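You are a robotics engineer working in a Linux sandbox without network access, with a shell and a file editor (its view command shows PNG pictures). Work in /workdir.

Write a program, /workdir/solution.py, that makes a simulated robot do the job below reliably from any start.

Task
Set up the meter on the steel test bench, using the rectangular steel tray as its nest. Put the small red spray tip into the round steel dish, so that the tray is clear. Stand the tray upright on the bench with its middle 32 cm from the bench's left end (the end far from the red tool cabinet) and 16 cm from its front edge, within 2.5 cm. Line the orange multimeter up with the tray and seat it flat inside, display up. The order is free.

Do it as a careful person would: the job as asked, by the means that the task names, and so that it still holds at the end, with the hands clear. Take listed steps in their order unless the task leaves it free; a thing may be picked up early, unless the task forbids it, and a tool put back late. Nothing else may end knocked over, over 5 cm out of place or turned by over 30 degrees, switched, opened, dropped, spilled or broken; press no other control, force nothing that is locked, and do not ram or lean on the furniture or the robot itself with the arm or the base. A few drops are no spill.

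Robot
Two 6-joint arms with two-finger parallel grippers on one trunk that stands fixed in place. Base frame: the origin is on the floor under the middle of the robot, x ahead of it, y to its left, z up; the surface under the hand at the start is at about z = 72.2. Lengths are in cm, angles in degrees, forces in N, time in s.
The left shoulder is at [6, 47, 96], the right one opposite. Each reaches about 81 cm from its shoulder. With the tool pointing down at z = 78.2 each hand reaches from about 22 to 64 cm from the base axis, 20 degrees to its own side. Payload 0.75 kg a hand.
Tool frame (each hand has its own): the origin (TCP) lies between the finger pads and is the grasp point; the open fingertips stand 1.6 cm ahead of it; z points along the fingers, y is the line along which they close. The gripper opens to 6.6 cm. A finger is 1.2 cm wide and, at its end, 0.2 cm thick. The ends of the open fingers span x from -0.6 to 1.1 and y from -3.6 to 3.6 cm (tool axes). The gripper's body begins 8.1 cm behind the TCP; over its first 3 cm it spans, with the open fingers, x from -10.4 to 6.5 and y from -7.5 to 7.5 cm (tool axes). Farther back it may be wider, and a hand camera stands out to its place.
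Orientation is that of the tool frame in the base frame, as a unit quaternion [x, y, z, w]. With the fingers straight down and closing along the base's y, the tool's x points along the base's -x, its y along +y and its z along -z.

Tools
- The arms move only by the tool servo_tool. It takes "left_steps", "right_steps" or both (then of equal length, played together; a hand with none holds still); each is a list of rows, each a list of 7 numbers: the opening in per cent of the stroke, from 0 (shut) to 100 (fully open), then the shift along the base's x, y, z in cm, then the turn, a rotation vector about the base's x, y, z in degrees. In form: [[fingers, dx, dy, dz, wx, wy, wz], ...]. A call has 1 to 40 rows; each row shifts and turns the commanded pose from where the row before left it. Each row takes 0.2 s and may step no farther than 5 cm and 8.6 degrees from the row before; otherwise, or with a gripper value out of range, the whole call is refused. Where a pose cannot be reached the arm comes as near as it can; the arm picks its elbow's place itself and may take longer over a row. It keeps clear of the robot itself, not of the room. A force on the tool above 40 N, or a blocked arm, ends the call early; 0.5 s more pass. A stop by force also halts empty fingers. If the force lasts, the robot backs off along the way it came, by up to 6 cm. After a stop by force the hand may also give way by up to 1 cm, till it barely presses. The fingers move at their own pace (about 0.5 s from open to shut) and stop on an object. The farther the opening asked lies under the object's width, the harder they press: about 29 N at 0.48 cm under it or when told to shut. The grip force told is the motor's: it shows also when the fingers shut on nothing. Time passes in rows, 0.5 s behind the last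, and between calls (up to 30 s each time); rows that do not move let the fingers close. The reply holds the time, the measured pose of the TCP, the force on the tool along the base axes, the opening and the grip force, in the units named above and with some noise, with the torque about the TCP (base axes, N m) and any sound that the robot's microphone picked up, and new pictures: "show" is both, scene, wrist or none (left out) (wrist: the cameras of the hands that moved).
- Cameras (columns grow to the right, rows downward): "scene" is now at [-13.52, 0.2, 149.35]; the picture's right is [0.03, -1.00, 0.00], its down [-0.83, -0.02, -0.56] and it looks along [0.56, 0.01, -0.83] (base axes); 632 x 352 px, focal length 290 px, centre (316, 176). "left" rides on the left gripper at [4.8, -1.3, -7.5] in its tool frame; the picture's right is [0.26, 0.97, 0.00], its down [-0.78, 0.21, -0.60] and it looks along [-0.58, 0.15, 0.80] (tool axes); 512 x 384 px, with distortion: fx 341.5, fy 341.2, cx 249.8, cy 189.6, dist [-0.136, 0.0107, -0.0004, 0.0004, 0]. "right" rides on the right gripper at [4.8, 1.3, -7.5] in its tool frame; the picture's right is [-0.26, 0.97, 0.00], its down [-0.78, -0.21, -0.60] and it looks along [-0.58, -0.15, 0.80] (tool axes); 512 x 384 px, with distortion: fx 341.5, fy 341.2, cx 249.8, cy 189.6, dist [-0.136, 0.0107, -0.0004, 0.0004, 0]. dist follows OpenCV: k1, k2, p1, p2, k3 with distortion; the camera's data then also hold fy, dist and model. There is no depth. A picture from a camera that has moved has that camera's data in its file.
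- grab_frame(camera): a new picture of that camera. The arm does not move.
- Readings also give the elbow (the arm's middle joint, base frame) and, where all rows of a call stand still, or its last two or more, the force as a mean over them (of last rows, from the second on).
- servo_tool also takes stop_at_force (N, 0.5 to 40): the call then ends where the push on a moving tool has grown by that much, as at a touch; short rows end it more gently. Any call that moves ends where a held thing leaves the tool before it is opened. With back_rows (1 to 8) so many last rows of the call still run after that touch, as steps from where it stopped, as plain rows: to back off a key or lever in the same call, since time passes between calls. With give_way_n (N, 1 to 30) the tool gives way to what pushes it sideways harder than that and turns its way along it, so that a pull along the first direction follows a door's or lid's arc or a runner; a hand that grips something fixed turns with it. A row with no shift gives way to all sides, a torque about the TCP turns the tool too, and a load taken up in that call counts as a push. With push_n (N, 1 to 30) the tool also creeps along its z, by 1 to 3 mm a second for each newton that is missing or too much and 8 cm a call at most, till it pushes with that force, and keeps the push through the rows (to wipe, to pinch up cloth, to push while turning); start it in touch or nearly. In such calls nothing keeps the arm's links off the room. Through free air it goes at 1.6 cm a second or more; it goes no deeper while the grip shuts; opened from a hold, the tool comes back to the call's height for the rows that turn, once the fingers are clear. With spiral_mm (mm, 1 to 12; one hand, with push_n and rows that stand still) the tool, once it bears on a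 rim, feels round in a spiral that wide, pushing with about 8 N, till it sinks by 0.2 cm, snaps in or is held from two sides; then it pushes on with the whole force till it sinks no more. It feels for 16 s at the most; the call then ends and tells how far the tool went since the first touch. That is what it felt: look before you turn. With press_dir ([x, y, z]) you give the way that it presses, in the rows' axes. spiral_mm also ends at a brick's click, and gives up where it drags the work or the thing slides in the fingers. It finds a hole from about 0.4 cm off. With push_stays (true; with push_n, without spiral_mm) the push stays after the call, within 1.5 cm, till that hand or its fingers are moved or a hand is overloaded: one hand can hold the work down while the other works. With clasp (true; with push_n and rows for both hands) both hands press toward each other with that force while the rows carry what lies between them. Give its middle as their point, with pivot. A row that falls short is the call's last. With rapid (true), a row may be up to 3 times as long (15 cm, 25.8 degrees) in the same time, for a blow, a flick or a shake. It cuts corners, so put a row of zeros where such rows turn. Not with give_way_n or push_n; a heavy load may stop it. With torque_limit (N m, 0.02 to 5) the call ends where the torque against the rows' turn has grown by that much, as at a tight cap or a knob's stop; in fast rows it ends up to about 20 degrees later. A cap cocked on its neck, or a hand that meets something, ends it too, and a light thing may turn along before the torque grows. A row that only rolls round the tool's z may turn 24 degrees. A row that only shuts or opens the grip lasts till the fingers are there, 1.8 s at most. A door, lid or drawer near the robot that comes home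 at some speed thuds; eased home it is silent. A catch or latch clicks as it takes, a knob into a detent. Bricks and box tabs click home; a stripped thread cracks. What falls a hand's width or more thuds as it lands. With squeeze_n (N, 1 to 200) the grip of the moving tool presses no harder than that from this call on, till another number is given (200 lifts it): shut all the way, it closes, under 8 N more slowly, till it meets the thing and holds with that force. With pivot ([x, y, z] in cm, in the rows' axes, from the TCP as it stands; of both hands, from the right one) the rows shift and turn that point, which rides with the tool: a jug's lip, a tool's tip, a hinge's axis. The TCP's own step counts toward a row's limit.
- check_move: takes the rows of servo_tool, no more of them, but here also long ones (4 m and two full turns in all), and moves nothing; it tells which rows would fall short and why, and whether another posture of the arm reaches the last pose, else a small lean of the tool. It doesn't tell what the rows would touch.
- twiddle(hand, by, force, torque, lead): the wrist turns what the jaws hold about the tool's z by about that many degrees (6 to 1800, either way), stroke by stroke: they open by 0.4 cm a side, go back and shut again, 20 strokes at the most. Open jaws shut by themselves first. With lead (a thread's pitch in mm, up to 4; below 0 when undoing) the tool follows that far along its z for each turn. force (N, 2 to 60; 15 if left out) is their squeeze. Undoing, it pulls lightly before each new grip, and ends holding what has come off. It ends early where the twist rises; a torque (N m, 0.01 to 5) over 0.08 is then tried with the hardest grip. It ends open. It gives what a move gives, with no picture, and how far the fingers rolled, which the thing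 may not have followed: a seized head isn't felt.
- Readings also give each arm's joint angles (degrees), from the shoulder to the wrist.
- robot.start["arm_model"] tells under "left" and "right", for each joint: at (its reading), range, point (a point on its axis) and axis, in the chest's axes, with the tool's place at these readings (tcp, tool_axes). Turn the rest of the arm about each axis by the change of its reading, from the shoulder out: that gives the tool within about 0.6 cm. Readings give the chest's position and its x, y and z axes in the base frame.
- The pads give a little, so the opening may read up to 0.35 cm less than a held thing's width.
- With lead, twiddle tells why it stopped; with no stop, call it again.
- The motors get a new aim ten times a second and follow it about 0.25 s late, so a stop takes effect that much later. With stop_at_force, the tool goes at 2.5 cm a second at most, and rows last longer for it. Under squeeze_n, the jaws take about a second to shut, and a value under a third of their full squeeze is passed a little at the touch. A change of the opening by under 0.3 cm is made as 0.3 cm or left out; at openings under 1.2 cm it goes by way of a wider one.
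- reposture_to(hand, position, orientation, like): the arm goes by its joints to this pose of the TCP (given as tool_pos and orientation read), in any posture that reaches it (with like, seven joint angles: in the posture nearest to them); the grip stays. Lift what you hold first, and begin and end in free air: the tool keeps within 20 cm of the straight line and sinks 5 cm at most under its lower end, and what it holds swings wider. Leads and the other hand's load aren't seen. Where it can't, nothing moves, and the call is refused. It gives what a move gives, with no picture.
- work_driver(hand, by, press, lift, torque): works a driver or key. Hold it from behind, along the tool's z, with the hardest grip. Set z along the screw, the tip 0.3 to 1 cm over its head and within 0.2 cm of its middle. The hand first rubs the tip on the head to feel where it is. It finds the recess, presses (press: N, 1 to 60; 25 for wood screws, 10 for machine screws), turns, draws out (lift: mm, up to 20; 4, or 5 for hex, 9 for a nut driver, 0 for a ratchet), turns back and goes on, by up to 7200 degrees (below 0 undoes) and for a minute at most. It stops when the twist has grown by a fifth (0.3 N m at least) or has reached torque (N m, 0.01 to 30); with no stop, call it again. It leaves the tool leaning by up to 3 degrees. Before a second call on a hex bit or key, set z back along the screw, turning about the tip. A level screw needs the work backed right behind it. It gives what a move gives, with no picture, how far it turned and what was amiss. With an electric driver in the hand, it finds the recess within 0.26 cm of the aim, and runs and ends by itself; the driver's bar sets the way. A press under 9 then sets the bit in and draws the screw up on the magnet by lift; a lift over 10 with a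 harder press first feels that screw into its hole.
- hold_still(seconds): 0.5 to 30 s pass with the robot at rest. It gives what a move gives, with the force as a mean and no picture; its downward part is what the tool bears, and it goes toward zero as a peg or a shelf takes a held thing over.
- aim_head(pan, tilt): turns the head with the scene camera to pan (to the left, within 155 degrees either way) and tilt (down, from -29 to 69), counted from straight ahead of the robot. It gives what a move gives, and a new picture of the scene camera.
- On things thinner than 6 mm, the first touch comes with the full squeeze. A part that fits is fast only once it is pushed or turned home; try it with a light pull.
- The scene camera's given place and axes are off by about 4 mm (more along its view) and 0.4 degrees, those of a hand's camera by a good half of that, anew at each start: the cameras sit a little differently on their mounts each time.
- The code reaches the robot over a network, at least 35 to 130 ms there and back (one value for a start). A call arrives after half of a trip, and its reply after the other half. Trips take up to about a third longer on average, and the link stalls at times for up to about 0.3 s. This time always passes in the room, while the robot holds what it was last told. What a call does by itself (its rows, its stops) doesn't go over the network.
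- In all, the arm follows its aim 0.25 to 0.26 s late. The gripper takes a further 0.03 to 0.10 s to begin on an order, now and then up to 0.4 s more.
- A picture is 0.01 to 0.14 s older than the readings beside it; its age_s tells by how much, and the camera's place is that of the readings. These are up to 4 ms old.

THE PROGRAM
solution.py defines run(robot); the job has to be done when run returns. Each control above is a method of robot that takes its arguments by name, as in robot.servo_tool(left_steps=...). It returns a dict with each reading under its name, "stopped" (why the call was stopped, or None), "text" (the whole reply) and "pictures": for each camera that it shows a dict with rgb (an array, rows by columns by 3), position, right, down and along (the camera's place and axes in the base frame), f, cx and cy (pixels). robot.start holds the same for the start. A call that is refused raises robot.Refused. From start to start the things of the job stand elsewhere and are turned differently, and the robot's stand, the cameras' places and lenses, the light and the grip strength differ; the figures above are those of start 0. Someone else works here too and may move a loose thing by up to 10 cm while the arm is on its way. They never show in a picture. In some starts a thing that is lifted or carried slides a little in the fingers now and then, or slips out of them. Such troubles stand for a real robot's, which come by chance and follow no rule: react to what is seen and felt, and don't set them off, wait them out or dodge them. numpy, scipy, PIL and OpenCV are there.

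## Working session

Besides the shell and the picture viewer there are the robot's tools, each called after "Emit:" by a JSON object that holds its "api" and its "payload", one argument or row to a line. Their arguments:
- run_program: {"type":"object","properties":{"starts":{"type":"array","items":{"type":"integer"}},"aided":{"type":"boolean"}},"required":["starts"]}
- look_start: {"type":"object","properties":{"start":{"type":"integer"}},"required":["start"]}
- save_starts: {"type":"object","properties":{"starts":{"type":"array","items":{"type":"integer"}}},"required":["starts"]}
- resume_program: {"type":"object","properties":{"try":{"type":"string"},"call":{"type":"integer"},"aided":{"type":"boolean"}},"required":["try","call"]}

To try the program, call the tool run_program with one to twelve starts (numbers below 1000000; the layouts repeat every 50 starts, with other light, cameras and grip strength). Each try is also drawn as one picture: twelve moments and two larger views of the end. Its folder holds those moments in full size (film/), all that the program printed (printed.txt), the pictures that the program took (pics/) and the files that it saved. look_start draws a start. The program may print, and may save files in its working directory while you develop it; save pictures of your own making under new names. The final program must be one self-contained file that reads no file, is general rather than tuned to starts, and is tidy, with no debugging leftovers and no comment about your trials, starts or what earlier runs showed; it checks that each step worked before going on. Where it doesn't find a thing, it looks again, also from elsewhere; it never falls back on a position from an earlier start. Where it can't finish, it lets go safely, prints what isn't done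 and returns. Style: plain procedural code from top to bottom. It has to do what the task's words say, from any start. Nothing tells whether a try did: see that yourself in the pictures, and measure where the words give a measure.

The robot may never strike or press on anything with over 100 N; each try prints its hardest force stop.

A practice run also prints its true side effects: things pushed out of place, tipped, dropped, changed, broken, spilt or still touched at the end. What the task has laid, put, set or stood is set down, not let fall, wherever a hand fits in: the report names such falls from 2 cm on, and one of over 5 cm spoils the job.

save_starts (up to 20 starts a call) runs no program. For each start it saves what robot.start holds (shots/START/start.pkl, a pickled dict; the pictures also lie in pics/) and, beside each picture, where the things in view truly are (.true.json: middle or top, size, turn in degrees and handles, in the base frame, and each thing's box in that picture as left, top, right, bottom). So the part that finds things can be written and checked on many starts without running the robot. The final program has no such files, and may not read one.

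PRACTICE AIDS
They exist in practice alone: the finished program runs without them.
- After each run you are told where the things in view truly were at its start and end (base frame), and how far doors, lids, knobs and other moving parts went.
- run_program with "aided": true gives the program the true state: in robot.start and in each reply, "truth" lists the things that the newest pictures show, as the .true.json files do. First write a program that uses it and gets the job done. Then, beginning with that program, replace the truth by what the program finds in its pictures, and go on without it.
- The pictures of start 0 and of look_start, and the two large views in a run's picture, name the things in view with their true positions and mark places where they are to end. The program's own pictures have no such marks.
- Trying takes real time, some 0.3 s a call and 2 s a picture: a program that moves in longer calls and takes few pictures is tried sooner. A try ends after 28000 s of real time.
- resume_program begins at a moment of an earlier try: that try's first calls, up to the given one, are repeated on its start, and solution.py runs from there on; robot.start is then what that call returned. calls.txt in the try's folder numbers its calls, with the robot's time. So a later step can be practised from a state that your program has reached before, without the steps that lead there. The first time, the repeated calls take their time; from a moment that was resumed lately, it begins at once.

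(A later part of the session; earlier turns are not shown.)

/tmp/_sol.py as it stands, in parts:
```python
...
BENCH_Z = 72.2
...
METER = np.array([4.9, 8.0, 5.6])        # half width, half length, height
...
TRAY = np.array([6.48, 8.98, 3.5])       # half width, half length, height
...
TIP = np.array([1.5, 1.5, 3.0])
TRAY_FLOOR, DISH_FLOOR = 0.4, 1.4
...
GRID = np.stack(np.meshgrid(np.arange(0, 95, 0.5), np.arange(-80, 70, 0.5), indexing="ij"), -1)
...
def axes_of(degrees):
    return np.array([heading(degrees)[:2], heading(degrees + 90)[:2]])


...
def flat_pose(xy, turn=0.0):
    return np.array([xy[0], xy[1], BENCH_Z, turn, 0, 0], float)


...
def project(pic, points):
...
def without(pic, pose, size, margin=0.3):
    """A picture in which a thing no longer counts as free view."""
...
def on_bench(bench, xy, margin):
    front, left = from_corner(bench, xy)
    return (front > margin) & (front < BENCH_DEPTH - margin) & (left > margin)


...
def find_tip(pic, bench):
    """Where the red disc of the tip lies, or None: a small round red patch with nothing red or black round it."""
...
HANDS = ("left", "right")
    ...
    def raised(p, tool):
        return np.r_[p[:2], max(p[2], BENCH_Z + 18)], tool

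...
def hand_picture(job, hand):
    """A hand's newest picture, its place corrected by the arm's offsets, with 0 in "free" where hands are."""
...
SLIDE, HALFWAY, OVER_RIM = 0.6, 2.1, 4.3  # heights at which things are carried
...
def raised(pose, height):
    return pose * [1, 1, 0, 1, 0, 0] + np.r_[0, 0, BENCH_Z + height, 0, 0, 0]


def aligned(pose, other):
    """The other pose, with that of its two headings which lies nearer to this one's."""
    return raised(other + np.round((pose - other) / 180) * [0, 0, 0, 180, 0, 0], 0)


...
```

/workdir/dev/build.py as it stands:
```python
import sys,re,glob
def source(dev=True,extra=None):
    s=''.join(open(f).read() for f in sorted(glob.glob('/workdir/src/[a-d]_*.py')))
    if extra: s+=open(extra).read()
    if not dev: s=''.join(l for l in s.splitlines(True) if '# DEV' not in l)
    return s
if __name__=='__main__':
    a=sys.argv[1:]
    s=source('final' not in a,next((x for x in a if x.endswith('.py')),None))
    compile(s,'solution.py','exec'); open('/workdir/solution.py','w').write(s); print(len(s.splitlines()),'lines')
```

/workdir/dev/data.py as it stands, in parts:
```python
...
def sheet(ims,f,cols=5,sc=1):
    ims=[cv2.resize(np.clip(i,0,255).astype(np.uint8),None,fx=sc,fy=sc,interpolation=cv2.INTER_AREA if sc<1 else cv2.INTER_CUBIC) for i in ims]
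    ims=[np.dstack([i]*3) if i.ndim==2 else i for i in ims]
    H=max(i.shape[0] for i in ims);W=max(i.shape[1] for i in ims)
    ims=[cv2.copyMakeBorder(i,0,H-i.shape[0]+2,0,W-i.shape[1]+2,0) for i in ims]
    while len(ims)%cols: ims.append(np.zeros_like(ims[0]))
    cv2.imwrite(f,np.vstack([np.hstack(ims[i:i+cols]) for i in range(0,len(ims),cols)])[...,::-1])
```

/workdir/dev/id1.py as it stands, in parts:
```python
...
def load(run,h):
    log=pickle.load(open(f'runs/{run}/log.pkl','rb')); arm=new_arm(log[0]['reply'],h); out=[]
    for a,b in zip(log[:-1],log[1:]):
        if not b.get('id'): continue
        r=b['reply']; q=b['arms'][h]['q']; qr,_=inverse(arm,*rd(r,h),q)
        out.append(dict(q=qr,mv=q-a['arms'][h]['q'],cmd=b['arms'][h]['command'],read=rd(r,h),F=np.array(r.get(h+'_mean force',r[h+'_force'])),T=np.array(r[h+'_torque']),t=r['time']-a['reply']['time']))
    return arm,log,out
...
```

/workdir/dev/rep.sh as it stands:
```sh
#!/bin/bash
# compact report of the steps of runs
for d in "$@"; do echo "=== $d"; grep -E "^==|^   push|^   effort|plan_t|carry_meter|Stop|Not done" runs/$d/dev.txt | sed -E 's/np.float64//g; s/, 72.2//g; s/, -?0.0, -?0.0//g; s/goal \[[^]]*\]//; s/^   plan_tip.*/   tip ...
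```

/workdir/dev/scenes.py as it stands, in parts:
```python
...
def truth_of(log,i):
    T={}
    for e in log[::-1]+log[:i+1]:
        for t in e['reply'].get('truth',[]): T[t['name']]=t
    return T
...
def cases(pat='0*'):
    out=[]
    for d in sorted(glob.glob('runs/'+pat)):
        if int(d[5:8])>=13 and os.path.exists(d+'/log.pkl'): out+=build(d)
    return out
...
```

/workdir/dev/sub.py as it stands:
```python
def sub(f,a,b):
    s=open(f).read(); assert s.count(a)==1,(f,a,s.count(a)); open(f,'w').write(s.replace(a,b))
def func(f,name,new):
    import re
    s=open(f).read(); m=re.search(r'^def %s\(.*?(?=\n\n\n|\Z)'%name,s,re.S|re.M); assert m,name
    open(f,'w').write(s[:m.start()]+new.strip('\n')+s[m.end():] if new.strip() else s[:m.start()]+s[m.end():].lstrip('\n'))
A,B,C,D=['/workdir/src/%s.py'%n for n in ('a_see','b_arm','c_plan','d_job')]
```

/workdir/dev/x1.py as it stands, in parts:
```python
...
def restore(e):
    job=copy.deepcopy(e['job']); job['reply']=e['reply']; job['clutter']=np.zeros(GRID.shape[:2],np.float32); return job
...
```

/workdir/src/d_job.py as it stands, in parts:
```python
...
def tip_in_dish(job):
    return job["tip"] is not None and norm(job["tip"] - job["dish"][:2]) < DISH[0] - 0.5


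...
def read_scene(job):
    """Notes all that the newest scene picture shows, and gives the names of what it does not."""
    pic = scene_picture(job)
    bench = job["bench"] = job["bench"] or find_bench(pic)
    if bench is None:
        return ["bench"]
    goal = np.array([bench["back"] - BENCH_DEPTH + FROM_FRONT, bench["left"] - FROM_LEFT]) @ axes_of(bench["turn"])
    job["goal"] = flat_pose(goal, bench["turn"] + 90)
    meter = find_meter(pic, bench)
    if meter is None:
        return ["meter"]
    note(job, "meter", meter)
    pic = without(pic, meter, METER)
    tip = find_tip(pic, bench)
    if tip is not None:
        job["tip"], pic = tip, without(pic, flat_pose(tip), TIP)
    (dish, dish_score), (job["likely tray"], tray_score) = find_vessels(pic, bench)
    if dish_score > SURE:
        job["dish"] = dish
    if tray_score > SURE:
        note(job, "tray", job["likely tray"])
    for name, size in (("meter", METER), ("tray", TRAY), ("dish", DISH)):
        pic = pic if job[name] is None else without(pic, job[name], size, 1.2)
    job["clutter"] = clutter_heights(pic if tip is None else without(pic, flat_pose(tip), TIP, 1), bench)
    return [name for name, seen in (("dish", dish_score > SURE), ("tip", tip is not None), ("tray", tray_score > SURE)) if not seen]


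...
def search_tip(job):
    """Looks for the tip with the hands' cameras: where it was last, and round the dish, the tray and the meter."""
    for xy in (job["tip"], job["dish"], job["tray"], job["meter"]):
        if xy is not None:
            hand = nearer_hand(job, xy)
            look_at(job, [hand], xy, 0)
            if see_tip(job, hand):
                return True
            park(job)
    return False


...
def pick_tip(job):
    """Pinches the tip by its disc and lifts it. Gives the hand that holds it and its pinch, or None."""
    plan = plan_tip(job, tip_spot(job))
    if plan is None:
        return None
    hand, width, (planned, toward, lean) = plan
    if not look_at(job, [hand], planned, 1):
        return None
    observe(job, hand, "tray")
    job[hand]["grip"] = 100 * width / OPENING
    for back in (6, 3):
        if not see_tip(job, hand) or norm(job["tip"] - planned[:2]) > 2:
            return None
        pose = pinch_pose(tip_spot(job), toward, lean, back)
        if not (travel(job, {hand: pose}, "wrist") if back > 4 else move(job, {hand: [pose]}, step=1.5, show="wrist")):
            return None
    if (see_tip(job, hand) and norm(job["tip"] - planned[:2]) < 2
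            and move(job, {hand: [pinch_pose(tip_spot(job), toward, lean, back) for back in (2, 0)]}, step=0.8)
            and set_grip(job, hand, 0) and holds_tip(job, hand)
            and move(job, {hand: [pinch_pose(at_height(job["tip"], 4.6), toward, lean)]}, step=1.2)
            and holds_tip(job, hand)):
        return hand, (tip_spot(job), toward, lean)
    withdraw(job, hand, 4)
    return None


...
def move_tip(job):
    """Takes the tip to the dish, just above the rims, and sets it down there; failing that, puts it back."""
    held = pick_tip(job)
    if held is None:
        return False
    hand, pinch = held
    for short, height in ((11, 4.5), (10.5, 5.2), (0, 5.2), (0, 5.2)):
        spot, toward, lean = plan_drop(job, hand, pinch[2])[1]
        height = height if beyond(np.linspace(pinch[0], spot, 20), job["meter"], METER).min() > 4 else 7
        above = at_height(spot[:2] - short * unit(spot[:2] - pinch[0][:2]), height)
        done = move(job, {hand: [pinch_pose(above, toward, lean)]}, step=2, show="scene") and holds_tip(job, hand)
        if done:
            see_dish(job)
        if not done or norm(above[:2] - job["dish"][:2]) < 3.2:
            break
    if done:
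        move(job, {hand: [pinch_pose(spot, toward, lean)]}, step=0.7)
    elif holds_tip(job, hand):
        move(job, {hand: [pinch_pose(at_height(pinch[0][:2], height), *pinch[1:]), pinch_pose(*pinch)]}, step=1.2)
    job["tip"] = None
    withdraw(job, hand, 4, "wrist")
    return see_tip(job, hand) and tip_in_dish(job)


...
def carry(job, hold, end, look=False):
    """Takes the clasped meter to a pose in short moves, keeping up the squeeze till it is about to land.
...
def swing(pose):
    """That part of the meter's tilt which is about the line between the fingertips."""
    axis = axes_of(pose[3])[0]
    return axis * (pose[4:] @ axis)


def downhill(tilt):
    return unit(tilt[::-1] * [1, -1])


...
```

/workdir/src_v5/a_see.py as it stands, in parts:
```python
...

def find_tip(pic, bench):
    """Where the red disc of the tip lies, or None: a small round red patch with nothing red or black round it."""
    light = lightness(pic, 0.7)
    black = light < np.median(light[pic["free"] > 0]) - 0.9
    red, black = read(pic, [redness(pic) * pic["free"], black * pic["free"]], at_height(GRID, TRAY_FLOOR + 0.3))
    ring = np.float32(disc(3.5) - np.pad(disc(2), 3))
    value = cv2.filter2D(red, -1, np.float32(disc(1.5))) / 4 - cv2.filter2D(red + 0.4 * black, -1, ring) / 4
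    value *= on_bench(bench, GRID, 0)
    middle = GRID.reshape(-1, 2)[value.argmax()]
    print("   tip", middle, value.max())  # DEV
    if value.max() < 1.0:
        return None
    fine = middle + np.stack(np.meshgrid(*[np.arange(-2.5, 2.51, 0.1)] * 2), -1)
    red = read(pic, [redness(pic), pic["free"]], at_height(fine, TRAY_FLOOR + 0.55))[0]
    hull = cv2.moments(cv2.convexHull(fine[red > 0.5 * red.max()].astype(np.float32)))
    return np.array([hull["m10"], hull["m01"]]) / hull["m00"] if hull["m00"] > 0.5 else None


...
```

```bash
cd /workdir; python3 dev/h2.py | grep 035_; awk '/carry_meter/{p=1} p' runs/035_start151/dev.txt | sed -E 's/tip\([^)]*\)//' | cut -c1-190 | grep -v observe | sed -n 7,80p; bash dev/rep.sh 035_start113 035_start105
```

```text
toe -2.5  left  -4.8 right  -0.1  off  0.02 z 3.18 pitch  -0.6 035_start106 False
toe  0.0  left  -1.0 right   1.0  off  0.23 z 2.96 pitch   0.0 035_start113 True
toe  0.0  left  -0.5 right   0.0  off  0.06 z 3.05 pitch  -0.5 035_start103 False
toe  0.0  left   0.1 right  -0.4  off  0.19 z 3.08 pitch  -0.7 035_start112 False
toe  0.0  left   0.3 right   0.1  off  0.33 z 3.04 pitch   0.2 035_start105 False
toe  0.0  left   0.5 right  -0.6  off -0.02 z 3.38 pitch  -0.3 035_start102 True
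toe  0.0  left   0.7 right  -0.7  off  0.11 z 2.97 pitch  -1.4 035_start107 True
toe  0.0  left   1.4 right  -1.4  off  0.18 z 3.00 pitch  -0.3 035_start104 True
toe  2.5  left   1.8 right   2.8  off  0.25 z 3.03 pitch  -0.3 035_start124 True
toe  2.5  left   4.4 right   0.6  off  0.29 z 3.54 pitch   0.8 035_start109 False
toe  5.0  left   6.5 right   2.7  off  0.51 z 3.29 pitch   0.3 035_start118 False
toe  7.5  left   6.2 right   8.6  off  0.44 z 3.02 pitch   0.2 035_start151 True
   #40 r [-0.17  0.31 -0.  ] [ 95.  40. -52.] F19
   hold [   0.4     0.17    3.05 -179.68    0.      0.  ] width 10.15 [39.42 -8.87 72.2  94.98 -0.   -0.  ]  tray(48.3 5.4 73.9 -91 0) meter(38.1 -8.9 75.0 95 0)
   #43 l [-0.24  0.25 -0.8 ] [ 86.  24. -16.] F17 r [0.03 0.16 0.63] [ 88.  40. -43.] F21
   carry [ 0.12 -0.24  0.08 -1.73  0.    0.  ] width 10.12  tray(48.3 5.4 73.9 -91 0) meter(38.2 -9.2 79.3 93 9)
   see_meter [39.34 -8.24 76.86 92.77  8.21  1.18] 0.4230769230769231 0.9454545454545454 [0.22 0.21 0.22 0.98 0.65 1.15]
   see_meter [39.44 -8.59 76.59 93.38  8.74  0.2 ] 0.36923076923076925 0.9583333333333334 [0.12 0.14 0.11 0.47 0.8  0.82]
   hold [   0.44   -0.      3.02 -179.84    0.      0.  ] width 10.12 [39.48 -8.5  76.63 93.4   8.28  0.23]  tray(48.3 5.4 73.9 -91 0) meter(38.2 -9.2 79.3 93 9)
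   #44 l [-0.29 -0.17 -0.24] [ 85.  28. -19.] F15 r [-0.03 -0.08 -0.34] [ 82.  39. -34.] F28
   carry [ 0.2   0.12  0.29 -1.49  0.    0.  ] width 10.20  tray(48.3 5.4 73.9 -91 0) meter(40.9 -5.4 79.2 91 5)
   #45 l [-0.07 -0.34  0.55] [ 84.  32. -22.] F20 r [ 0.07 -0.33 -0.45] [ 78.  38. -26.] F30
   carry [ 0.03  0.36 -0.05 -0.48  0.    0.  ] width 10.27  tray(48.3 5.4 73.9 -91 0) meter(43.3 -1.6 78.8 90 1)
   #46 l [-0.17 -0.31  0.44] [ 80.  36. -23.] F19 r [ 0.12 -0.27 -0.36] [ 71.  37. -15.] F33
   carry [ 0.04  0.31 -0.04 -1.38  0.    0.  ] width 10.38  tray(48.3 5.4 73.9 -91 0) meter(45.8 2.0 78.8 88 2)
   #47 l [-0.28 -0.07 -0.37] [ 77.  41. -24.] F26 r [ 0.35 -0.15  0.08] [63. 39. -4.] F35
   carry [ 0.    0.1   0.14 -3.59  0.    0.  ] width 10.31  tray(48.3 5.4 73.9 -91 0) meter(48.3 5.5 78.9 85 9)
   see_meter [49.58  6.24 76.09 85.68  9.47  0.47] 0.4 1.0 [0.14 0.16 0.15 0.61 0.54 0.64]
   see_meter [49.58  6.13 76.23 85.4   9.59  0.29] 0.4846153846153846 0.9365079365079365 [0.12 0.18 0.13 0.47 0.91 0.82]
   hold [   0.42    0.01    3.56 -179.31    0.      0.  ] width 10.31 [49.58  6.2  76.16 85.5   9.61  0.35]  tray(48.3 5.4 73.9 -91 0) meter(48.3 5.5 78.9 85 9)
   see_meter [49.57  6.18 76.14 85.71  9.45  0.58] 0.4 1.0 [0.14 0.16 0.15 0.61 0.54 0.64]
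   see_meter [49.48  6.23 76.2  85.38  9.84  0.27] 0.47692307692307695 0.9354838709677419 [0.12 0.16 0.12 0.45 0.79 0.86]
   hold [   0.44    0.01    3.54 -179.96    0.      0.  ] width 10.20 [49.5   6.22 76.19 85.5   9.67  0.54]  tray(48.3 5.4 73.9 -91 0) meter(48.3 5.5 78.9 85 9)
   line_up 0.07 0.08 [-0.08  0.07  3.95 -3.89  0.    0.  ]
   #48 l [0.13 0.18 0.17] [ 76.  40. -22.] F22 r [-0.29  0.17 -0.01] [61. 39. -2.] F15
   carry [ 0.1  -0.17 -0.08  2.42  0.    0.  ] width 10.24  tray(48.3 5.4 73.9 -91 0) meter(48.6 5.2 79.2 92 6)
   see_meter [49.75  5.76 76.35 92.5   6.14  0.93] 0.4076923076923077 0.9811320754716981 [0.13 0.14 0.14 0.6  0.47 0.69]
   see_meter [49.63  5.75 76.51 92.29  6.2   0.79] 0.45384615384615384 0.9661016949152542 [0.13 0.21 0.15 0.48 1.1  0.77]
   hold [   0.42    0.01    3.55 -180.44    0.      0.  ] width 10.24 [49.68  5.79 76.44 92.3   6.3   0.9 ]  tray(48.3 5.4 73.9 -91 0) meter(48.6 5.2 79.2 92 6)
   see_meter [49.74  5.77 76.35 92.5   6.16  0.95] 0.4076923076923077 0.9811320754716981 [0.13 0.14 0.14 0.6  0.47 0.69]
   see_meter [49.62  5.78 76.47 92.25  6.34  0.76] 0.45384615384615384 0.9830508474576272 [0.13 0.19 0.15 0.46 1.02 0.78]
   hold [   0.42    0.01    3.55 -180.56    0.      0.  ] width 10.24 [49.67  5.81 76.42 92.3   6.34  0.92]  tray(48.3 5.4 73.9 -91 0) meter(48.6 5.2 79.2 92 6)
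   line_up -0.16 -0.11 [ 0.1  -0.16  4.2   2.88  0.    0.  ]
   #49 l [-0.04 -0.31  0.07] [ 79.  40. -26.] F17 r [ 0.43 -0.35 -0.2 ] [65. 38. -6.] F12
   carry [-0.2   0.35  0.07 -2.44  0.    0.  ] width 10.23  tray(48.3 5.4 73.9 -91 0) meter(48.3 5.7 77.2 87 7)
   see_meter [49.81  6.2  74.39 86.94  4.89 -5.67] 0.3923076923076923 1.0 [0.12 0.13 0.12 0.5  0.52 0.69]
   see_meter [49.7   6.16 74.48 86.78  4.85 -5.69] 0.47692307692307695 0.9193548387096774 [0.14 0.26 0.18 0.52 1.33 0.93]
   hold [   0.38    0.04    3.52 -180.39    0.      0.  ] width 10.23 [49.76  6.22 74.43 86.8   5.02 -5.68]  tray(48.3 5.4 73.9 -91 0) meter(48.3 5.7 77.2 87 7)
   lower_in tilt [ 5.04 -6.34] 2.2307792231614627
   #50 l [0.21 0.25 0.13] [ 81.  39. -27.] F22 r [-0.11  0.24  0.64] [66. 37. -8.] F28
   carry [-0.07 -0.24 -0.39  1.62  0.    0.  ] width 10.24  tray(48.3 5.4 73.9 -91 0) meter(47.9 4.8 76.7 91 10)
   see_meter [49.31  5.55 73.91 91.22  9.61 -3.58] 0.4 1.0 [0.14 0.14 0.14 0.63 0.46 0.73]
   see_meter [49.17  5.52 73.98 91.18  9.76 -3.33] 0.43846153846153846 0.8596491228070176 [0.16 0.17 0.13 0.6  0.95 1.18]
   hold [   0.4     0.01    3.53 -180.45    0.      0.  ] width 10.24 [49.24  5.56 73.95 91.1   9.77 -3.49]  tray(48.3 5.4 73.9 -91 0) meter(47.9 4.8 76.7 91 10)
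   lower_in tilt [ 9.8  -4.15] 1.7505198251521534
   #51 l [ 0.22  0.63 -0.71] [ 81.  39. -25.] F16 r [-0.08  0.36  1.31] [ 68.  37. -10.] F37
   carry [-0.1  -0.52 -0.3   1.38  0.    0.  ] width 10.15  tray(48.1 5.3 73.9 -90 0) meter(47.7 4.0 76.8 91 18)
   see_meter [48.68  5.53 74.38 90.1  17.17  1.12] 0.4076923076923077 0.8490566037735849 [0.22 0.23 0.26 1.08 0.69 1.03]
   see_meter [48.68  5.07 74.21 90.98 17.63  0.85] 0.38461538461538464 0.82 [0.16 0.18 0.11 0.55 1.29 1.22]
   hold [   0.4    -0.12    3.49 -180.42    0.      0.  ] width 10.15 [48.79  5.24 74.18 90.76 17.37  0.4 ]  tray(48.1 5.3 73.9 -90 0) meter(47.7 4.0 76.8 91 18)
   lower_in tilt [17.4  -0.26] 1.9806420012345711
   #52 l [0.53 0.   0.67] [ 83.  38. -28.] F23 r [-0.27  0.04 -0.33] [ 70.  37. -13.] F23
   carry [-0.14  0.01 -0.17  4.75  0.    0.  ] width 10.26  tray(48.0 4.8 73.9 -88 0) meter(47.6 3.7 75.4 94 0)
   #53 l [0.04 0.13 0.31] [ 83.  39. -28.] F21 r [ 0.08 -0.06  0.26] [ 70.  38. -14.] F22
   #54 l [0.04 0.1  0.35] [ 75.  42. -21.] F20 r [-0.03  0.04  0.38] [65. 41. -9.] F22
== done True
   #55 l [ 0.22 -0.11  0.13] [ 0. 88.  6.] F14 r [ 0.12 -0.14  0.51] [-3. 91. 18.] F14
   meter [49.41  4.07 72.2  93.61 -0.   -0.  ] 1.0 0.8846153846153846
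   tip [72. 15.] 3.6746438
   vessels dish [70.12 14.62] 0.72 tray [48.81  5.07 92.38] 0.45; dish [70.13 14.58] 0.71 tray [48.77  5.06 91.78] 0.45;
   #57 l [0.   0.02 0.42] [ 0. 78.  3.] F22
   see_meter [49.06  4.31 72.3  93.74  0.61  0.06] 0.9538461538461539 0.8790322580645161 [0.17 0.21 0.25 0.57 1.55 1.36]
   #58 l [0.05 0.01 0.03] [ 0. 88.  7.] F12
== t 152.4 [] goal [49.8, 6.0, 72.2, 90.0, 0.0, 0.0] meter [49.1, 4.3, 72.3, 93.7, 0.6, 0.1] tray [49.4, 5.5, 72.2, 91.0, -0.0, 0.0] dish [70.1, 14.6, 72.2, -3.8, 0.0, 0.0] tip [71.9, 14.9] 
Done.
=== 035_start113

4.5 [] meter [31.0, -12.0, 78.5] tray [39.9, 21.9, 90.2] tip [39.8, 22.2] tray(40.2 22.0 73.9 -90 0) meter(31.0 -12.3 75.0 78 0) effort 0.64 0.18 push right [180. 3.4 3. ] == done False
20.6 [] meter [32.8, -17.9, 79.0] tray [39.9, 21.9, 90.2] tip [39.8, 22.2] tray(40.2 22.0 73.9 -90 0) meter(32.8 -18.3 75.0 79 0) effort 3.73 0.18 push right [180. 1.7 10. ] == done True
46.7 [] meter [32.6, -9.0, 104.2] tray [39.9, 21.9, 90.2] tip [39.8, 22.2] tray(40.2 22.0 73.9 -90 0) meter(32.6 -9.3 75.0 104 0) effort 0.30 0.18 tray left (0, 0, -90, 0) 0.0 == done True
72.6 [] meter [32.6, -9.0, 104.2] tray [36.1, 9.7, 90.0] tip [35.9, 9.9] tray(36.2 9.8 73.9 -91 0) meter(32.6 -9.3 75.0 104 0) effort 0.30 0.18 tip == done True
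107.9 [] meter [32.6, -9.0, 104.2] tray [36.9, 9.6, 91.0] tip [56.3, 5.1] tray(37.0 9.6 73.9 -90 0) meter(32.6 -9.3 75.0 104 0) effort 0.30 0.18 carry_meter [0.31] == done True
166.1 [] meter [36.9, 9.8, 72.3, 89.8, 0.1, 0.1] tray [37.0, 9.7, 89.6] tip [56.3, 5.1] tray(37.0 9.6 73.9 -90 0) meter(36.9 9.7 75.4 90 0)

=== 035_start105

4.2 [] meter [30.9, -21.4, 180.6] tray [33.8, 17.1, 92.1] tip [34.1, 17.3] tray(34.4 17.0 73.9 -90 0) meter(31.2 -22.1 75.0 -180 0) effort 18.63 0.41 push right [90. 2.7 10. ] == done True
32.8 [] meter [29.3, -11.4, 201.2] tray [33.8, 17.1, 92.1] tip [34.1, 17.3] tray(34.4 17.0 73.9 -90 0) meter(29.6 -12.0 75.0 -159 0) effort 10.63 0.41 push right [0. 5.1 8. ] == done True
59.2 [] meter [35.9, -5.7, 239.9] tray [33.8, 17.1, 92.1] tip [34.1, 17.3] tray(34.4 17.0 73.9 -90 0) meter(36.2 -6.3 75.0 -120 0) effort 2.67 0.41 push left [180. 5.1 6. ] == done True
84.8 [] meter [34.4, -11.3, -89.9] tray [33.8, 17.1, 92.1] tip [34.1, 17.3] tray(34.4 17.0 73.9 -90 0) meter(34.8 -11.8 75.0 -90 0) effort 0.79 0.41 push right [90. 0. 4.5] == done True
115.3 [] meter [29.8, -11.3, -89.7] tray [33.8, 17.1, 92.1] tip [34.1, 17.3] tray(34.4 17.0 73.9 -90 0) meter(30.1 -11.8 75.0 -90 0) effort 0.40 0.41 tray left (0, 0, -90, 0) 0.0 == done True
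141.7 [] meter [29.8, -11.3, -89.7] tray [36.3, 4.9, 92.3] tip [36.5, 4.9] tray(36.8 4.6 73.9 -90 0) meter(30.1 -11.8 75.0 -90 0) effort 0.40 0.41 tip == done True
177.4 [] meter [29.8, -11.3, -89.8] tray [36.3, 5.0, 90.3] tip [59.9, 5.7] tray(36.8 4.6 73.9 -90 0) meter(30.1 -11.8 75.0 -90 0) effort 0.40 0.41 carry_meter [0.41] == done True
234.2 [] meter [36.7, 5.1, -90.6, -0.1, -0.6] tray [36.5, 5.1, 90.3] tip [59.9, 5.8] tray(36.8 4.5 73.9 -90 0) meter(36.9 4.6 75.4 -91 0)
```

```bash
cd /workdir; cat > /tmp/e4.py <<'EOF'
import sys; sys.path.insert(0,'dev')
from sub import *
func(D,'lower_in','''
def lower_in(job, hold):
    """Lowers the held meter into the tray. If an end or a side catches on the rim, draws it off that wall."""
    target, axes, hanging = aligned(job["meter"], job["tray"]), axes_of(job["meter"][3]), swing(job["meter"])
    for _ in range(3):
        if not carry(job, hold, raised(target, HALFWAY), look=True):
            break
        tilts = axes @ (job["meter"][4:] - hanging)
        edges = job["meter"][2] - BENCH_Z + METER[[1, 0]] * np.radians(np.abs(tilts))
        caught = (np.abs(tilts) > 4.5) & (edges > TRAY[2] - np.array([0.8, 0.2]))
        print("   lower_in tilt", tilts, edges, caught)  # DEV
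        if not caught.any():
            break
        target[:2] += 0.6 * downhill((tilts * caught) @ axes)
    return not hold["lost"] and carry(job, hold, raised(target, TRAY_FLOOR + 0.2))
''')
EOF
python3 /tmp/e4.py; python3 dev/build.py; cat dev/scenes.py; grep -h "^   tip \[" runs/03*/dev.txt | awk '{print $NF}' | sort -n | awk '{a[NR]=$1} END{for(i=1;i<=NR;i+=int(NR/40)) printf "%.2f ",a[i]; print NR}'; grep -h "lower_in" runs/03*/dev.txt | cut -c1-60 | paste - - - 
```

```text
1419 lines
from x1 import *
import glob,os,io,contextlib
def truth_of(log,i):
    T={}
    for e in log[::-1]+log[:i+1]:
        for t in e['reply'].get('truth',[]): T[t['name']]=t
    return T
def build(d):
    f=d+'/scenes.pkl'
    if os.path.exists(f): return pickle.load(open(f,'rb'))
    log=pickle.load(open(d+'/log.pkl','rb')); out=[]; bench=None; last=None; s=int(d.split('start')[1])
    for i,e in enumerate(log):
        r=e['reply']
        if i==0 or 'scene' not in r.get('pictures',{}) or len(r['pictures'])>1: continue
        job=new_job(Fake(log[0]['reply'])); take(job,r); LOG.clear()
        if norm(job['left']['p']-PARKED['left'][0])>6 or norm(job['right']['p']-PARKED['right'][0])>6: continue
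        T=truth_of(log,i)
        if 'steel drip tray' not in T:
            if i>2: continue
            T=lay_T(s%50)
        pic=scene_picture(job); bench=bench or find_bench(pic)
        g=lambda n:flat_pose(T[n].get('centre',T[n].get('top')),T[n]['yaw'])
        case=dict(name=d[5:]+'#%d'%i,pic=pic,bench=bench,tray=g('steel drip tray'),dish=g('parts dish'),tip=g('red spray tip'),true_meter=g('orange multimeter'))
        key=np.r_[case['tray'],case['tip'],case['true_meter'],pic['along']*20].round()
        if last is not None and (key==last).all(): continue
        last=key
        with contextlib.redirect_stdout(io.StringIO()): case['meter']=find_meter(pic,bench)
        out.append(case)
    pickle.dump(out,open(f,'wb')); return out
def lay_T(k):
    T={}
    for f in sorted(glob.glob('shots/%d/pics/*.true.json'%k)):
        import json; j=json.load(open(f))
        for t in (j if isinstance(j,list) else j['things']): T[t['name']]=t
    return T
def cases(pat='0*'):
    out=[]
    for d in sorted(glob.glob('runs/'+pat)):
        if int(d[5:8])>=13 and os.path.exists(d+'/log.pkl'): out+=build(d)
    return out
if __name__=='__main__':
    C=cases(); print(len(C),sum(c['meter'] is None for c in C)); print([c['name'] for c in C])
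def shot_cases():
    f='/tmp/shotcases.pkl'
    if os.path.exists(f): return pickle.load(open(f,'rb'))
    out=[]
    for d in sorted(glob.glob('shots/*')):
        s=int(d[6:]); st=pickle.load(open(d+'/start.pkl','rb')); job=new_job(Fake(st)); LOG.clear()
        T={**lay_T(s%50),**lay_T(s)}; pic=scene_picture(job)
        g=lambda n:flat_pose(T[n].get('centre',T[n].get('top')),T[n]['yaw'])
        b=np.array(T['the steel test bench']['top'][:2])-5
        if not all(n in T for n in ('steel drip tray','parts dish','red spray tip','orange multimeter')): continue
        out.append(dict(name='shot%d'%s,pic=pic,bench=dict(turn=0.,back=b[0]-16+BENCH_DEPTH,left=b[1]+32),tray=g('steel drip tray'),dish=g('parts dish'),tip=g('red spray tip'),true_meter=g('orange multimeter'),meter=g('orange multimeter')))
    pickle.dump(out,open(f,'wb')); return out
def visible(pic,pose,size):
    return read(pic,[pic['free']]*2,place(outline(size[0],-size[1],size[1],size[2],1.0,1.5)[0],pose))[0].mean()
0.81 2.42 3.37 3.58 3.72 3.87 3.92 4.03 4.24 4.30 4.35 4.42 4.50 4.57 4.65 4.74 4.85 4.97 5.06 5.11 5.17 5.21 5.26 5.29 5.35 5.41 5.45 5.48 5.51 5.54 5.58 5.67 5.74 5.77 5.80 5.86 5.92 6.03 6.11 6.22 6.45 407
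   lower_in tilt [ 2.32 -0.37] 2.1298486312487626	   lower_in tilt [-2.37 -0.12] 2.398779116014964	   lower_in tilt [ 1.42 -0.31] 2.2713341275696592
   lower_in tilt [10.02 -0.02] 2.099129052414199	   lower_in tilt [-0.76 -0.26] 2.2199358567559813	   lower_in tilt [2.48 0.69] 2.1132105750852475
   lower_in tilt [3.02 0.56] 2.1075815614477307	   lower_in tilt [6.66 0.99] 2.3484387180021287	   lower_in tilt [-3.9  0.4] 2.005677923104443
   lower_in tilt [ 0.66 -0.01] 2.268155824865488	   lower_in tilt [ 0.57 -0.2 ] 2.2990984963822143	   lower_in tilt [ 2.99 -0.05] 2.266258814329376
   lower_in tilt [ 1.59 -0.72] 2.340034366946341	   lower_in tilt [-2.54  0.92] 2.2162711142689346	   lower_in tilt [0.58 0.18] 2.22055563749646
   lower_in tilt [3.65 0.64] 2.1846925180745984	   lower_in tilt [-3.28 -0.54] 2.166681389103104	   lower_in tilt [4.58 0.04] 2.1803979153953605
   lower_in tilt [4.82 0.19] 2.3985249706061325	   lower_in tilt [5.4  0.31] 2.0743238813292635	   lower_in tilt [ 1.48 -0.51] 2.0496773225356435
   lower_in tilt [ 0.98 -0.25] 2.20030232194145	   lower_in tilt [1.42 0.39] 2.2578504684630047	   lower_in tilt [0.93 0.39] 2.4195135591855745
   lower_in tilt [-0.31  0.39] 2.2088870218917265	   lower_in tilt [3.24 0.64] 2.3014517318961225	   lower_in tilt [0.74 0.28] 2.0659549648544697
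   lower_in tilt [ 4.84 -0.04] 2.226949659461013	   lower_in tilt [4.39 0.34] 2.1521086504081666	   lower_in tilt [-1.05  0.04] 2.0753376064385947
   lower_in tilt [ 1.58 -0.33] 2.281502648076568	   lower_in tilt [ 0.15 -0.35] 2.269961871449212	   lower_in tilt [-1.46  0.19] 2.2393939938710474
   lower_in tilt [3.27 0.49] 2.218437004392797	   lower_in tilt [-0.78 -0.59] 2.252341198657632	   lower_in tilt [ 0.43 -0.19] 2.142539760373907
   lower_in tilt [0.94 0.91] 2.1738413682811455	   lower_in tilt [-0.15 -0.1 ] 2.2356960468186173	   lower_in tilt [ 5.04 -6.34] 2.2307792231614627
   lower_in tilt [ 9.8  -4.15] 1.7505198251521534	   lower_in tilt [17.4  -0.26] 1.9806420012345711	
```

```bash
cd /workdir; cat > dev/t20.py <<'EOF'
from scenes import *
import re
C=cases(); print(len(C)); rows=[]
def tipscore(pic,bench):
    s=io.StringIO()
    with contextlib.redirect_stdout(s): t=find_tip(pic,bench)
    return t,float(s.getvalue().split()[-1]),s.getvalue().split('[')[1].split(']')[0]
for c in C:
    if c['meter'] is None: print('no meter',c['name']); continue
    pic=without(c['pic'],c['meter'],METER)
    t,v,_=tipscore(pic,c['bench']); f,w,at=tipscore(without(pic,c['tip'],TIP,1.5),c['bench'])
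    rows.append((c['name'],v,w,None if t is None else norm(t-c['tip'][:2]),at,c['tip'][:2]))
print('lowest true',[(r[0],round(r[1],1),r[5]) for r in sorted(rows,key=lambda r:r[1])[:8]])
print('highest false',[(r[0],round(r[2],2),r[4]) for r in sorted(rows,key=lambda r:-r[2])[:10]])
print('far',[(r[0],round(r[3],1)) for r in rows if r[3] and r[3]>2.4])
EOF
time python3 dev/t20.py
```

```text
566
lowest true [('031_start61#69', 0.8, array([59.6,  3.6])), ('025_start6#52', 0.8, array([60.8,  2. ])), ('031_start61#50', 0.9, array([59.6,  3.6])), ('025_start6#72', 0.9, array([60.8,  2. ])), ('023_start6#42', 1.3, array([61.3,  2.1])), ('035_start106#50', 1.3, array([60.9,  2.4])), ('035_start106#69', 1.4, array([60.9,  2.4])), ('023_start6#86', 1.4, array([61.3,  2.1]))]
highest false [('034_start101#10', 1.58, ' 88.5 -22. '), ('034_start101#20', 1.48, ' 88.5 -22. '), ('034_start101#53', 1.4, ' 88.5 -22. '), ('034_start101#34', 1.35, ' 88.5 -22. '), ('034_start101#2', 1.23, ' 88.5 -22. '), ('035_start105#26', 0.87, ' 73. -25.'), ('030_start1#85', 0.82, ' 88. -22.'), ('035_start105#44', 0.82, ' 73.  -25.5'), ('035_start105#34', 0.81, ' 73. -26.'), ('035_start105#18', 0.81, ' 73. -26.')]
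far [('026_start18#42', np.float64(2.8)), ('026_start18#65', np.float64(2.8)), ('035_start102#62', np.float64(2.4)), ('035_start151#34', np.float64(3.4)), ('035_start151#56', np.float64(3.4))]
real	2m56.945s
user	2m54.700s
sys	0m11.188s
```

```bash
cd /workdir; cat > dev/t21.py <<'EOF'
from scenes import *
C=cases(); rows=[]
def tipscore(pic,bench):
    s=io.StringIO()
    with contextlib.redirect_stdout(s): t=find_tip(pic,bench)
    return t,float(s.getvalue().split()[-1]),s.getvalue().split('[')[1].split(']')[0]
for c in C:
    pic=without(c['pic'],c['meter'],METER); t,v,_=tipscore(pic,c['bench'])
    rows.append((v,norm(c['tip'][:2]-c['dish'][:2])<7,c['name']))
for ind in (0,1):
    print('dish' if ind else 'tray',[(round(v,1),n) for v,d,n in sorted(rows) if d==ind][:12])
H=[]
for d in sorted(glob.glob('runs/03[0-5]*')):
    if not os.path.exists(d+'/log.pkl'): continue
    log=pickle.load(open(d+'/log.pkl','rb'))
    for i,e in enumerate(log):
        P=e['reply'].get('pictures',{}); hands=[h for h in HANDS if h in P]
        if len(hands)!=1 or 'scene' in P or e['job']['meter'] is None: continue
        job=restore(e); T=truth_of(log,i); tip=flat_pose(T['red spray tip']['centre'])
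        pic=without(hand_picture(job,hands[0]),job['meter'],METER)
        t,v,_=tipscore(pic,job['bench']); good=t is not None and norm(t-tip[:2])<3.5
        f,w,at=tipscore(without(pic,tip,TIP,2.5),job['bench'])
        H.append((v if good else -1,w,at,d[5:]+'#%d'%i,tip[:2],norm(job[hands[0]]['p'][:2]-tip[:2])))
print(len(H)); print('hand true',[(round(h[0],1),h[3],round(h[5])) for h in sorted(H,key=lambda h:h[0]) if h[0]>0][:25])
print('hand false',[(round(h[1],1),h[2],h[3]) for h in sorted(H,key=lambda h:-h[1])][:15])
EOF
time python3 dev/t21.py
```

```text
tray [(2.0, '035_start106#18'), (2.0, '035_start106#10'), (2.0, '035_start106#26'), (2.1, '023_start6#28'), (2.2, '035_start106#2'), (2.5, '025_start6#36'), (2.7, '025_start6#18'), (2.8, '023_start6#18'), (2.8, '025_start6#26'), (2.8, '025_start6#2'), (2.8, '025_start6#10'), (2.8, '023_start6#2')]
dish [(0.8, '031_start61#69'), (0.8, '025_start6#52'), (0.9, '031_start61#50'), (0.9, '025_start6#72'), (1.3, '023_start6#42'), (1.3, '035_start106#50'), (1.4, '035_start106#69'), (1.4, '023_start6#86'), (1.4, '023_start6#104'), (1.5, '023_start6#95'), (1.5, '023_start6#64'), (1.5, '023_start6#77')]
373
hand true [(2.1, '031_start65#63', 28), (2.4, '035_start104#3', 47), (2.5, '031_start65#11', 48), (2.7, '031_start64#71', 27), (3.0, '031_start74#202', 29), (3.5, '030_start5#39', 18), (3.6, '031_start70#4', 7), (3.8, '035_start124#5', 32), (4.0, '030_start17#29', 24), (4.1, '035_start113#16', 7), (4.1, '031_start74#20', 6), (4.1, '031_start71#20', 6), (4.2, '030_start22#20', 6), (4.2, '030_start0#11', 48), (4.2, '035_start102#20', 6), (4.2, '035_start105#36', 7), (4.2, '030_start0#28', 6), (4.2, '030_start7#20', 7), (4.3, '031_start73#24', 6), (4.3, '035_start109#12', 7), (4.3, '031_start61#28', 6), (4.3, '031_start66#28',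 6), (4.3, '031_start60#12', 6), (4.3, '030_start17#20', 7), (4.3, '030_start26#36', 7)]
hand false [(4.8, ' 52.  -33.5', '034_start100#39'), (4.4, ' 55. -36.', '035_start106#37'), (4.2, ' 54.5 -36. ', '035_start112#27'), (4.1, ' 54.5 -37. ', '030_start12#27'), (3.8, ' 52.5 -35. ', '030_start5#47'), (3.4, ' 59.5 -31.5', '035_start107#30'), (2.7, ' 52.5 -29.5', '030_start0#19'), (2.6, ' 51. -31.', '031_start69#37'), (2.3, ' 51. -31.', '031_start69#70'), (2.0, ' 54.5 -36. ', '035_start113#26'), (2.0, ' 48.  -34.5', '030_start5#15'), (2.0, ' 51.5 -35. ', '031_start69#39'), (2.0, '41. 14.', '031_start64#3'), (1.9, ' 48.  -34.5', '030_start5#7'), (1.9, ' 52.5 -37. ', '035_start112#3')]
real	0m21.366s
user	0m18.596s
sys	0m2.743s
```

```bash
cd /workdir; cat > /tmp/e5.py <<'EOF'
import sys; sys.path.insert(0,'dev')
from sub import *
sub(A,'''def find_tip(pic, bench):
    """Where the red disc of the tip lies, or None: a small round red patch with nothing red or black round it."""''',
'''def find_tip(pic, region):
    """Where in a region of the grid the tip lies, or None: a small round red patch with nothing red or black round it."""''')
sub(A,'''    value *= on_bench(bench, GRID, 0)
''','''    value *= region
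''')
func(D,'see_tip','''
def see_tip(job, hand, near):
    """Notes where a hand's newest picture shows the tip round about a point. False if it shows none."""
    tip = find_tip(without(hand_picture(job, hand), job["meter"], METER), norm(GRID - near[:2], axis=-1) < 15)
    job["tip"] = job["tip"] if tip is None else tip
    return tip is not None
''')
sub(D,'''    tip = find_tip(pic, bench)
''','''    tip = find_tip(pic, on_bench(bench, GRID, 5))
''')
sub(D,'''            if see_tip(job, hand):''','''            if see_tip(job, hand, xy):''')
sub(D,'''        if not see_tip(job, hand) or norm''','''        if not see_tip(job, hand, planned) or norm''')
sub(D,'''    if (see_tip(job, hand) and norm''','''    if (see_tip(job, hand, planned) and norm''')
sub(D,'''    return see_tip(job, hand) and tip_in_dish(job)''','''    return see_tip(job, hand, job[hand]["p"]) and tip_in_dish(job)''')
EOF
python3 /tmp/e5.py; python3 dev/build.py; cat > dev/t22.py <<'EOF'
from scenes import *
C=[c for c in cases() if c['name'] in ('035_start106#2','035_start106#50','031_start61#69','034_start101#10')]
ims=[]
for c in C:
    for P in (c['tip'][:3],[88.5,-22,72.9] if '101' in c['name'] else c['dish'][:3]):
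        u,v=project(c['pic'],np.array(P)).astype(int); ims.append(cv2.resize(np.ascontiguousarray(c['pic']['rgb'][max(v-24,0):v+24,u-32:u+32]),(320,240),interpolation=0))
sheet(ims,'viz/m.png',4,1)
EOF
python3 dev/t22.py
```

```text
1419 lines
```

View /workdir/viz/m.png

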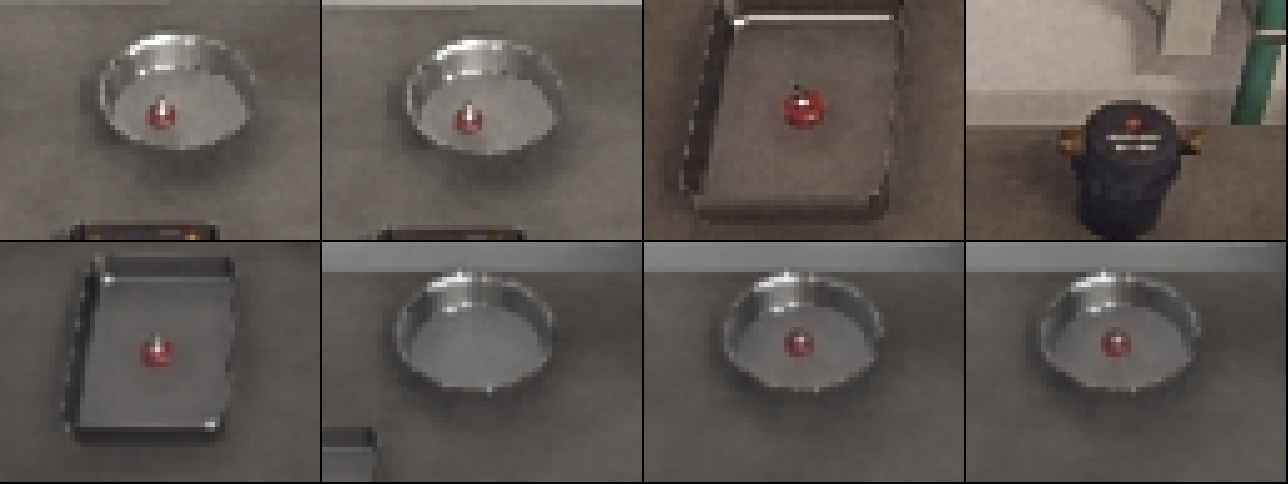

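```bash
cd /workdir; sed -i 's/find_tip(pic, on_bench(bench, GRID, 5))/find_tip(pic, on_bench(bench, GRID, 7))/' src/d_job.py; cat > dev/ex21.py <<'EOF'

_lower_in = lower_in
STATE = {"n": 0}
def lower_in(job, hold):
    STATE["n"] += 1
    if STATE["n"] > 1:
        return _lower_in(job, hold)
    k = int(abs(job["robot"].start["right_tool_pos"][0]) * 100 + job["goal"][0] * 7) % 4
    off = [[1.8, 0], [-1.8, 0], [0, 2.6], [0, -2.6]][k]
    print("== perch", off)
    target = aligned(job["meter"], job["tray"]) + np.r_[off, 0, 0, 0, 0]
    carry(job, hold, raised(target, OVER_RIM))
    carry(job, hold, raised(target, 2.0))
    return False
EOF
python3 dev/build.py dev/ex21.py
```

```text
1433 lines
```

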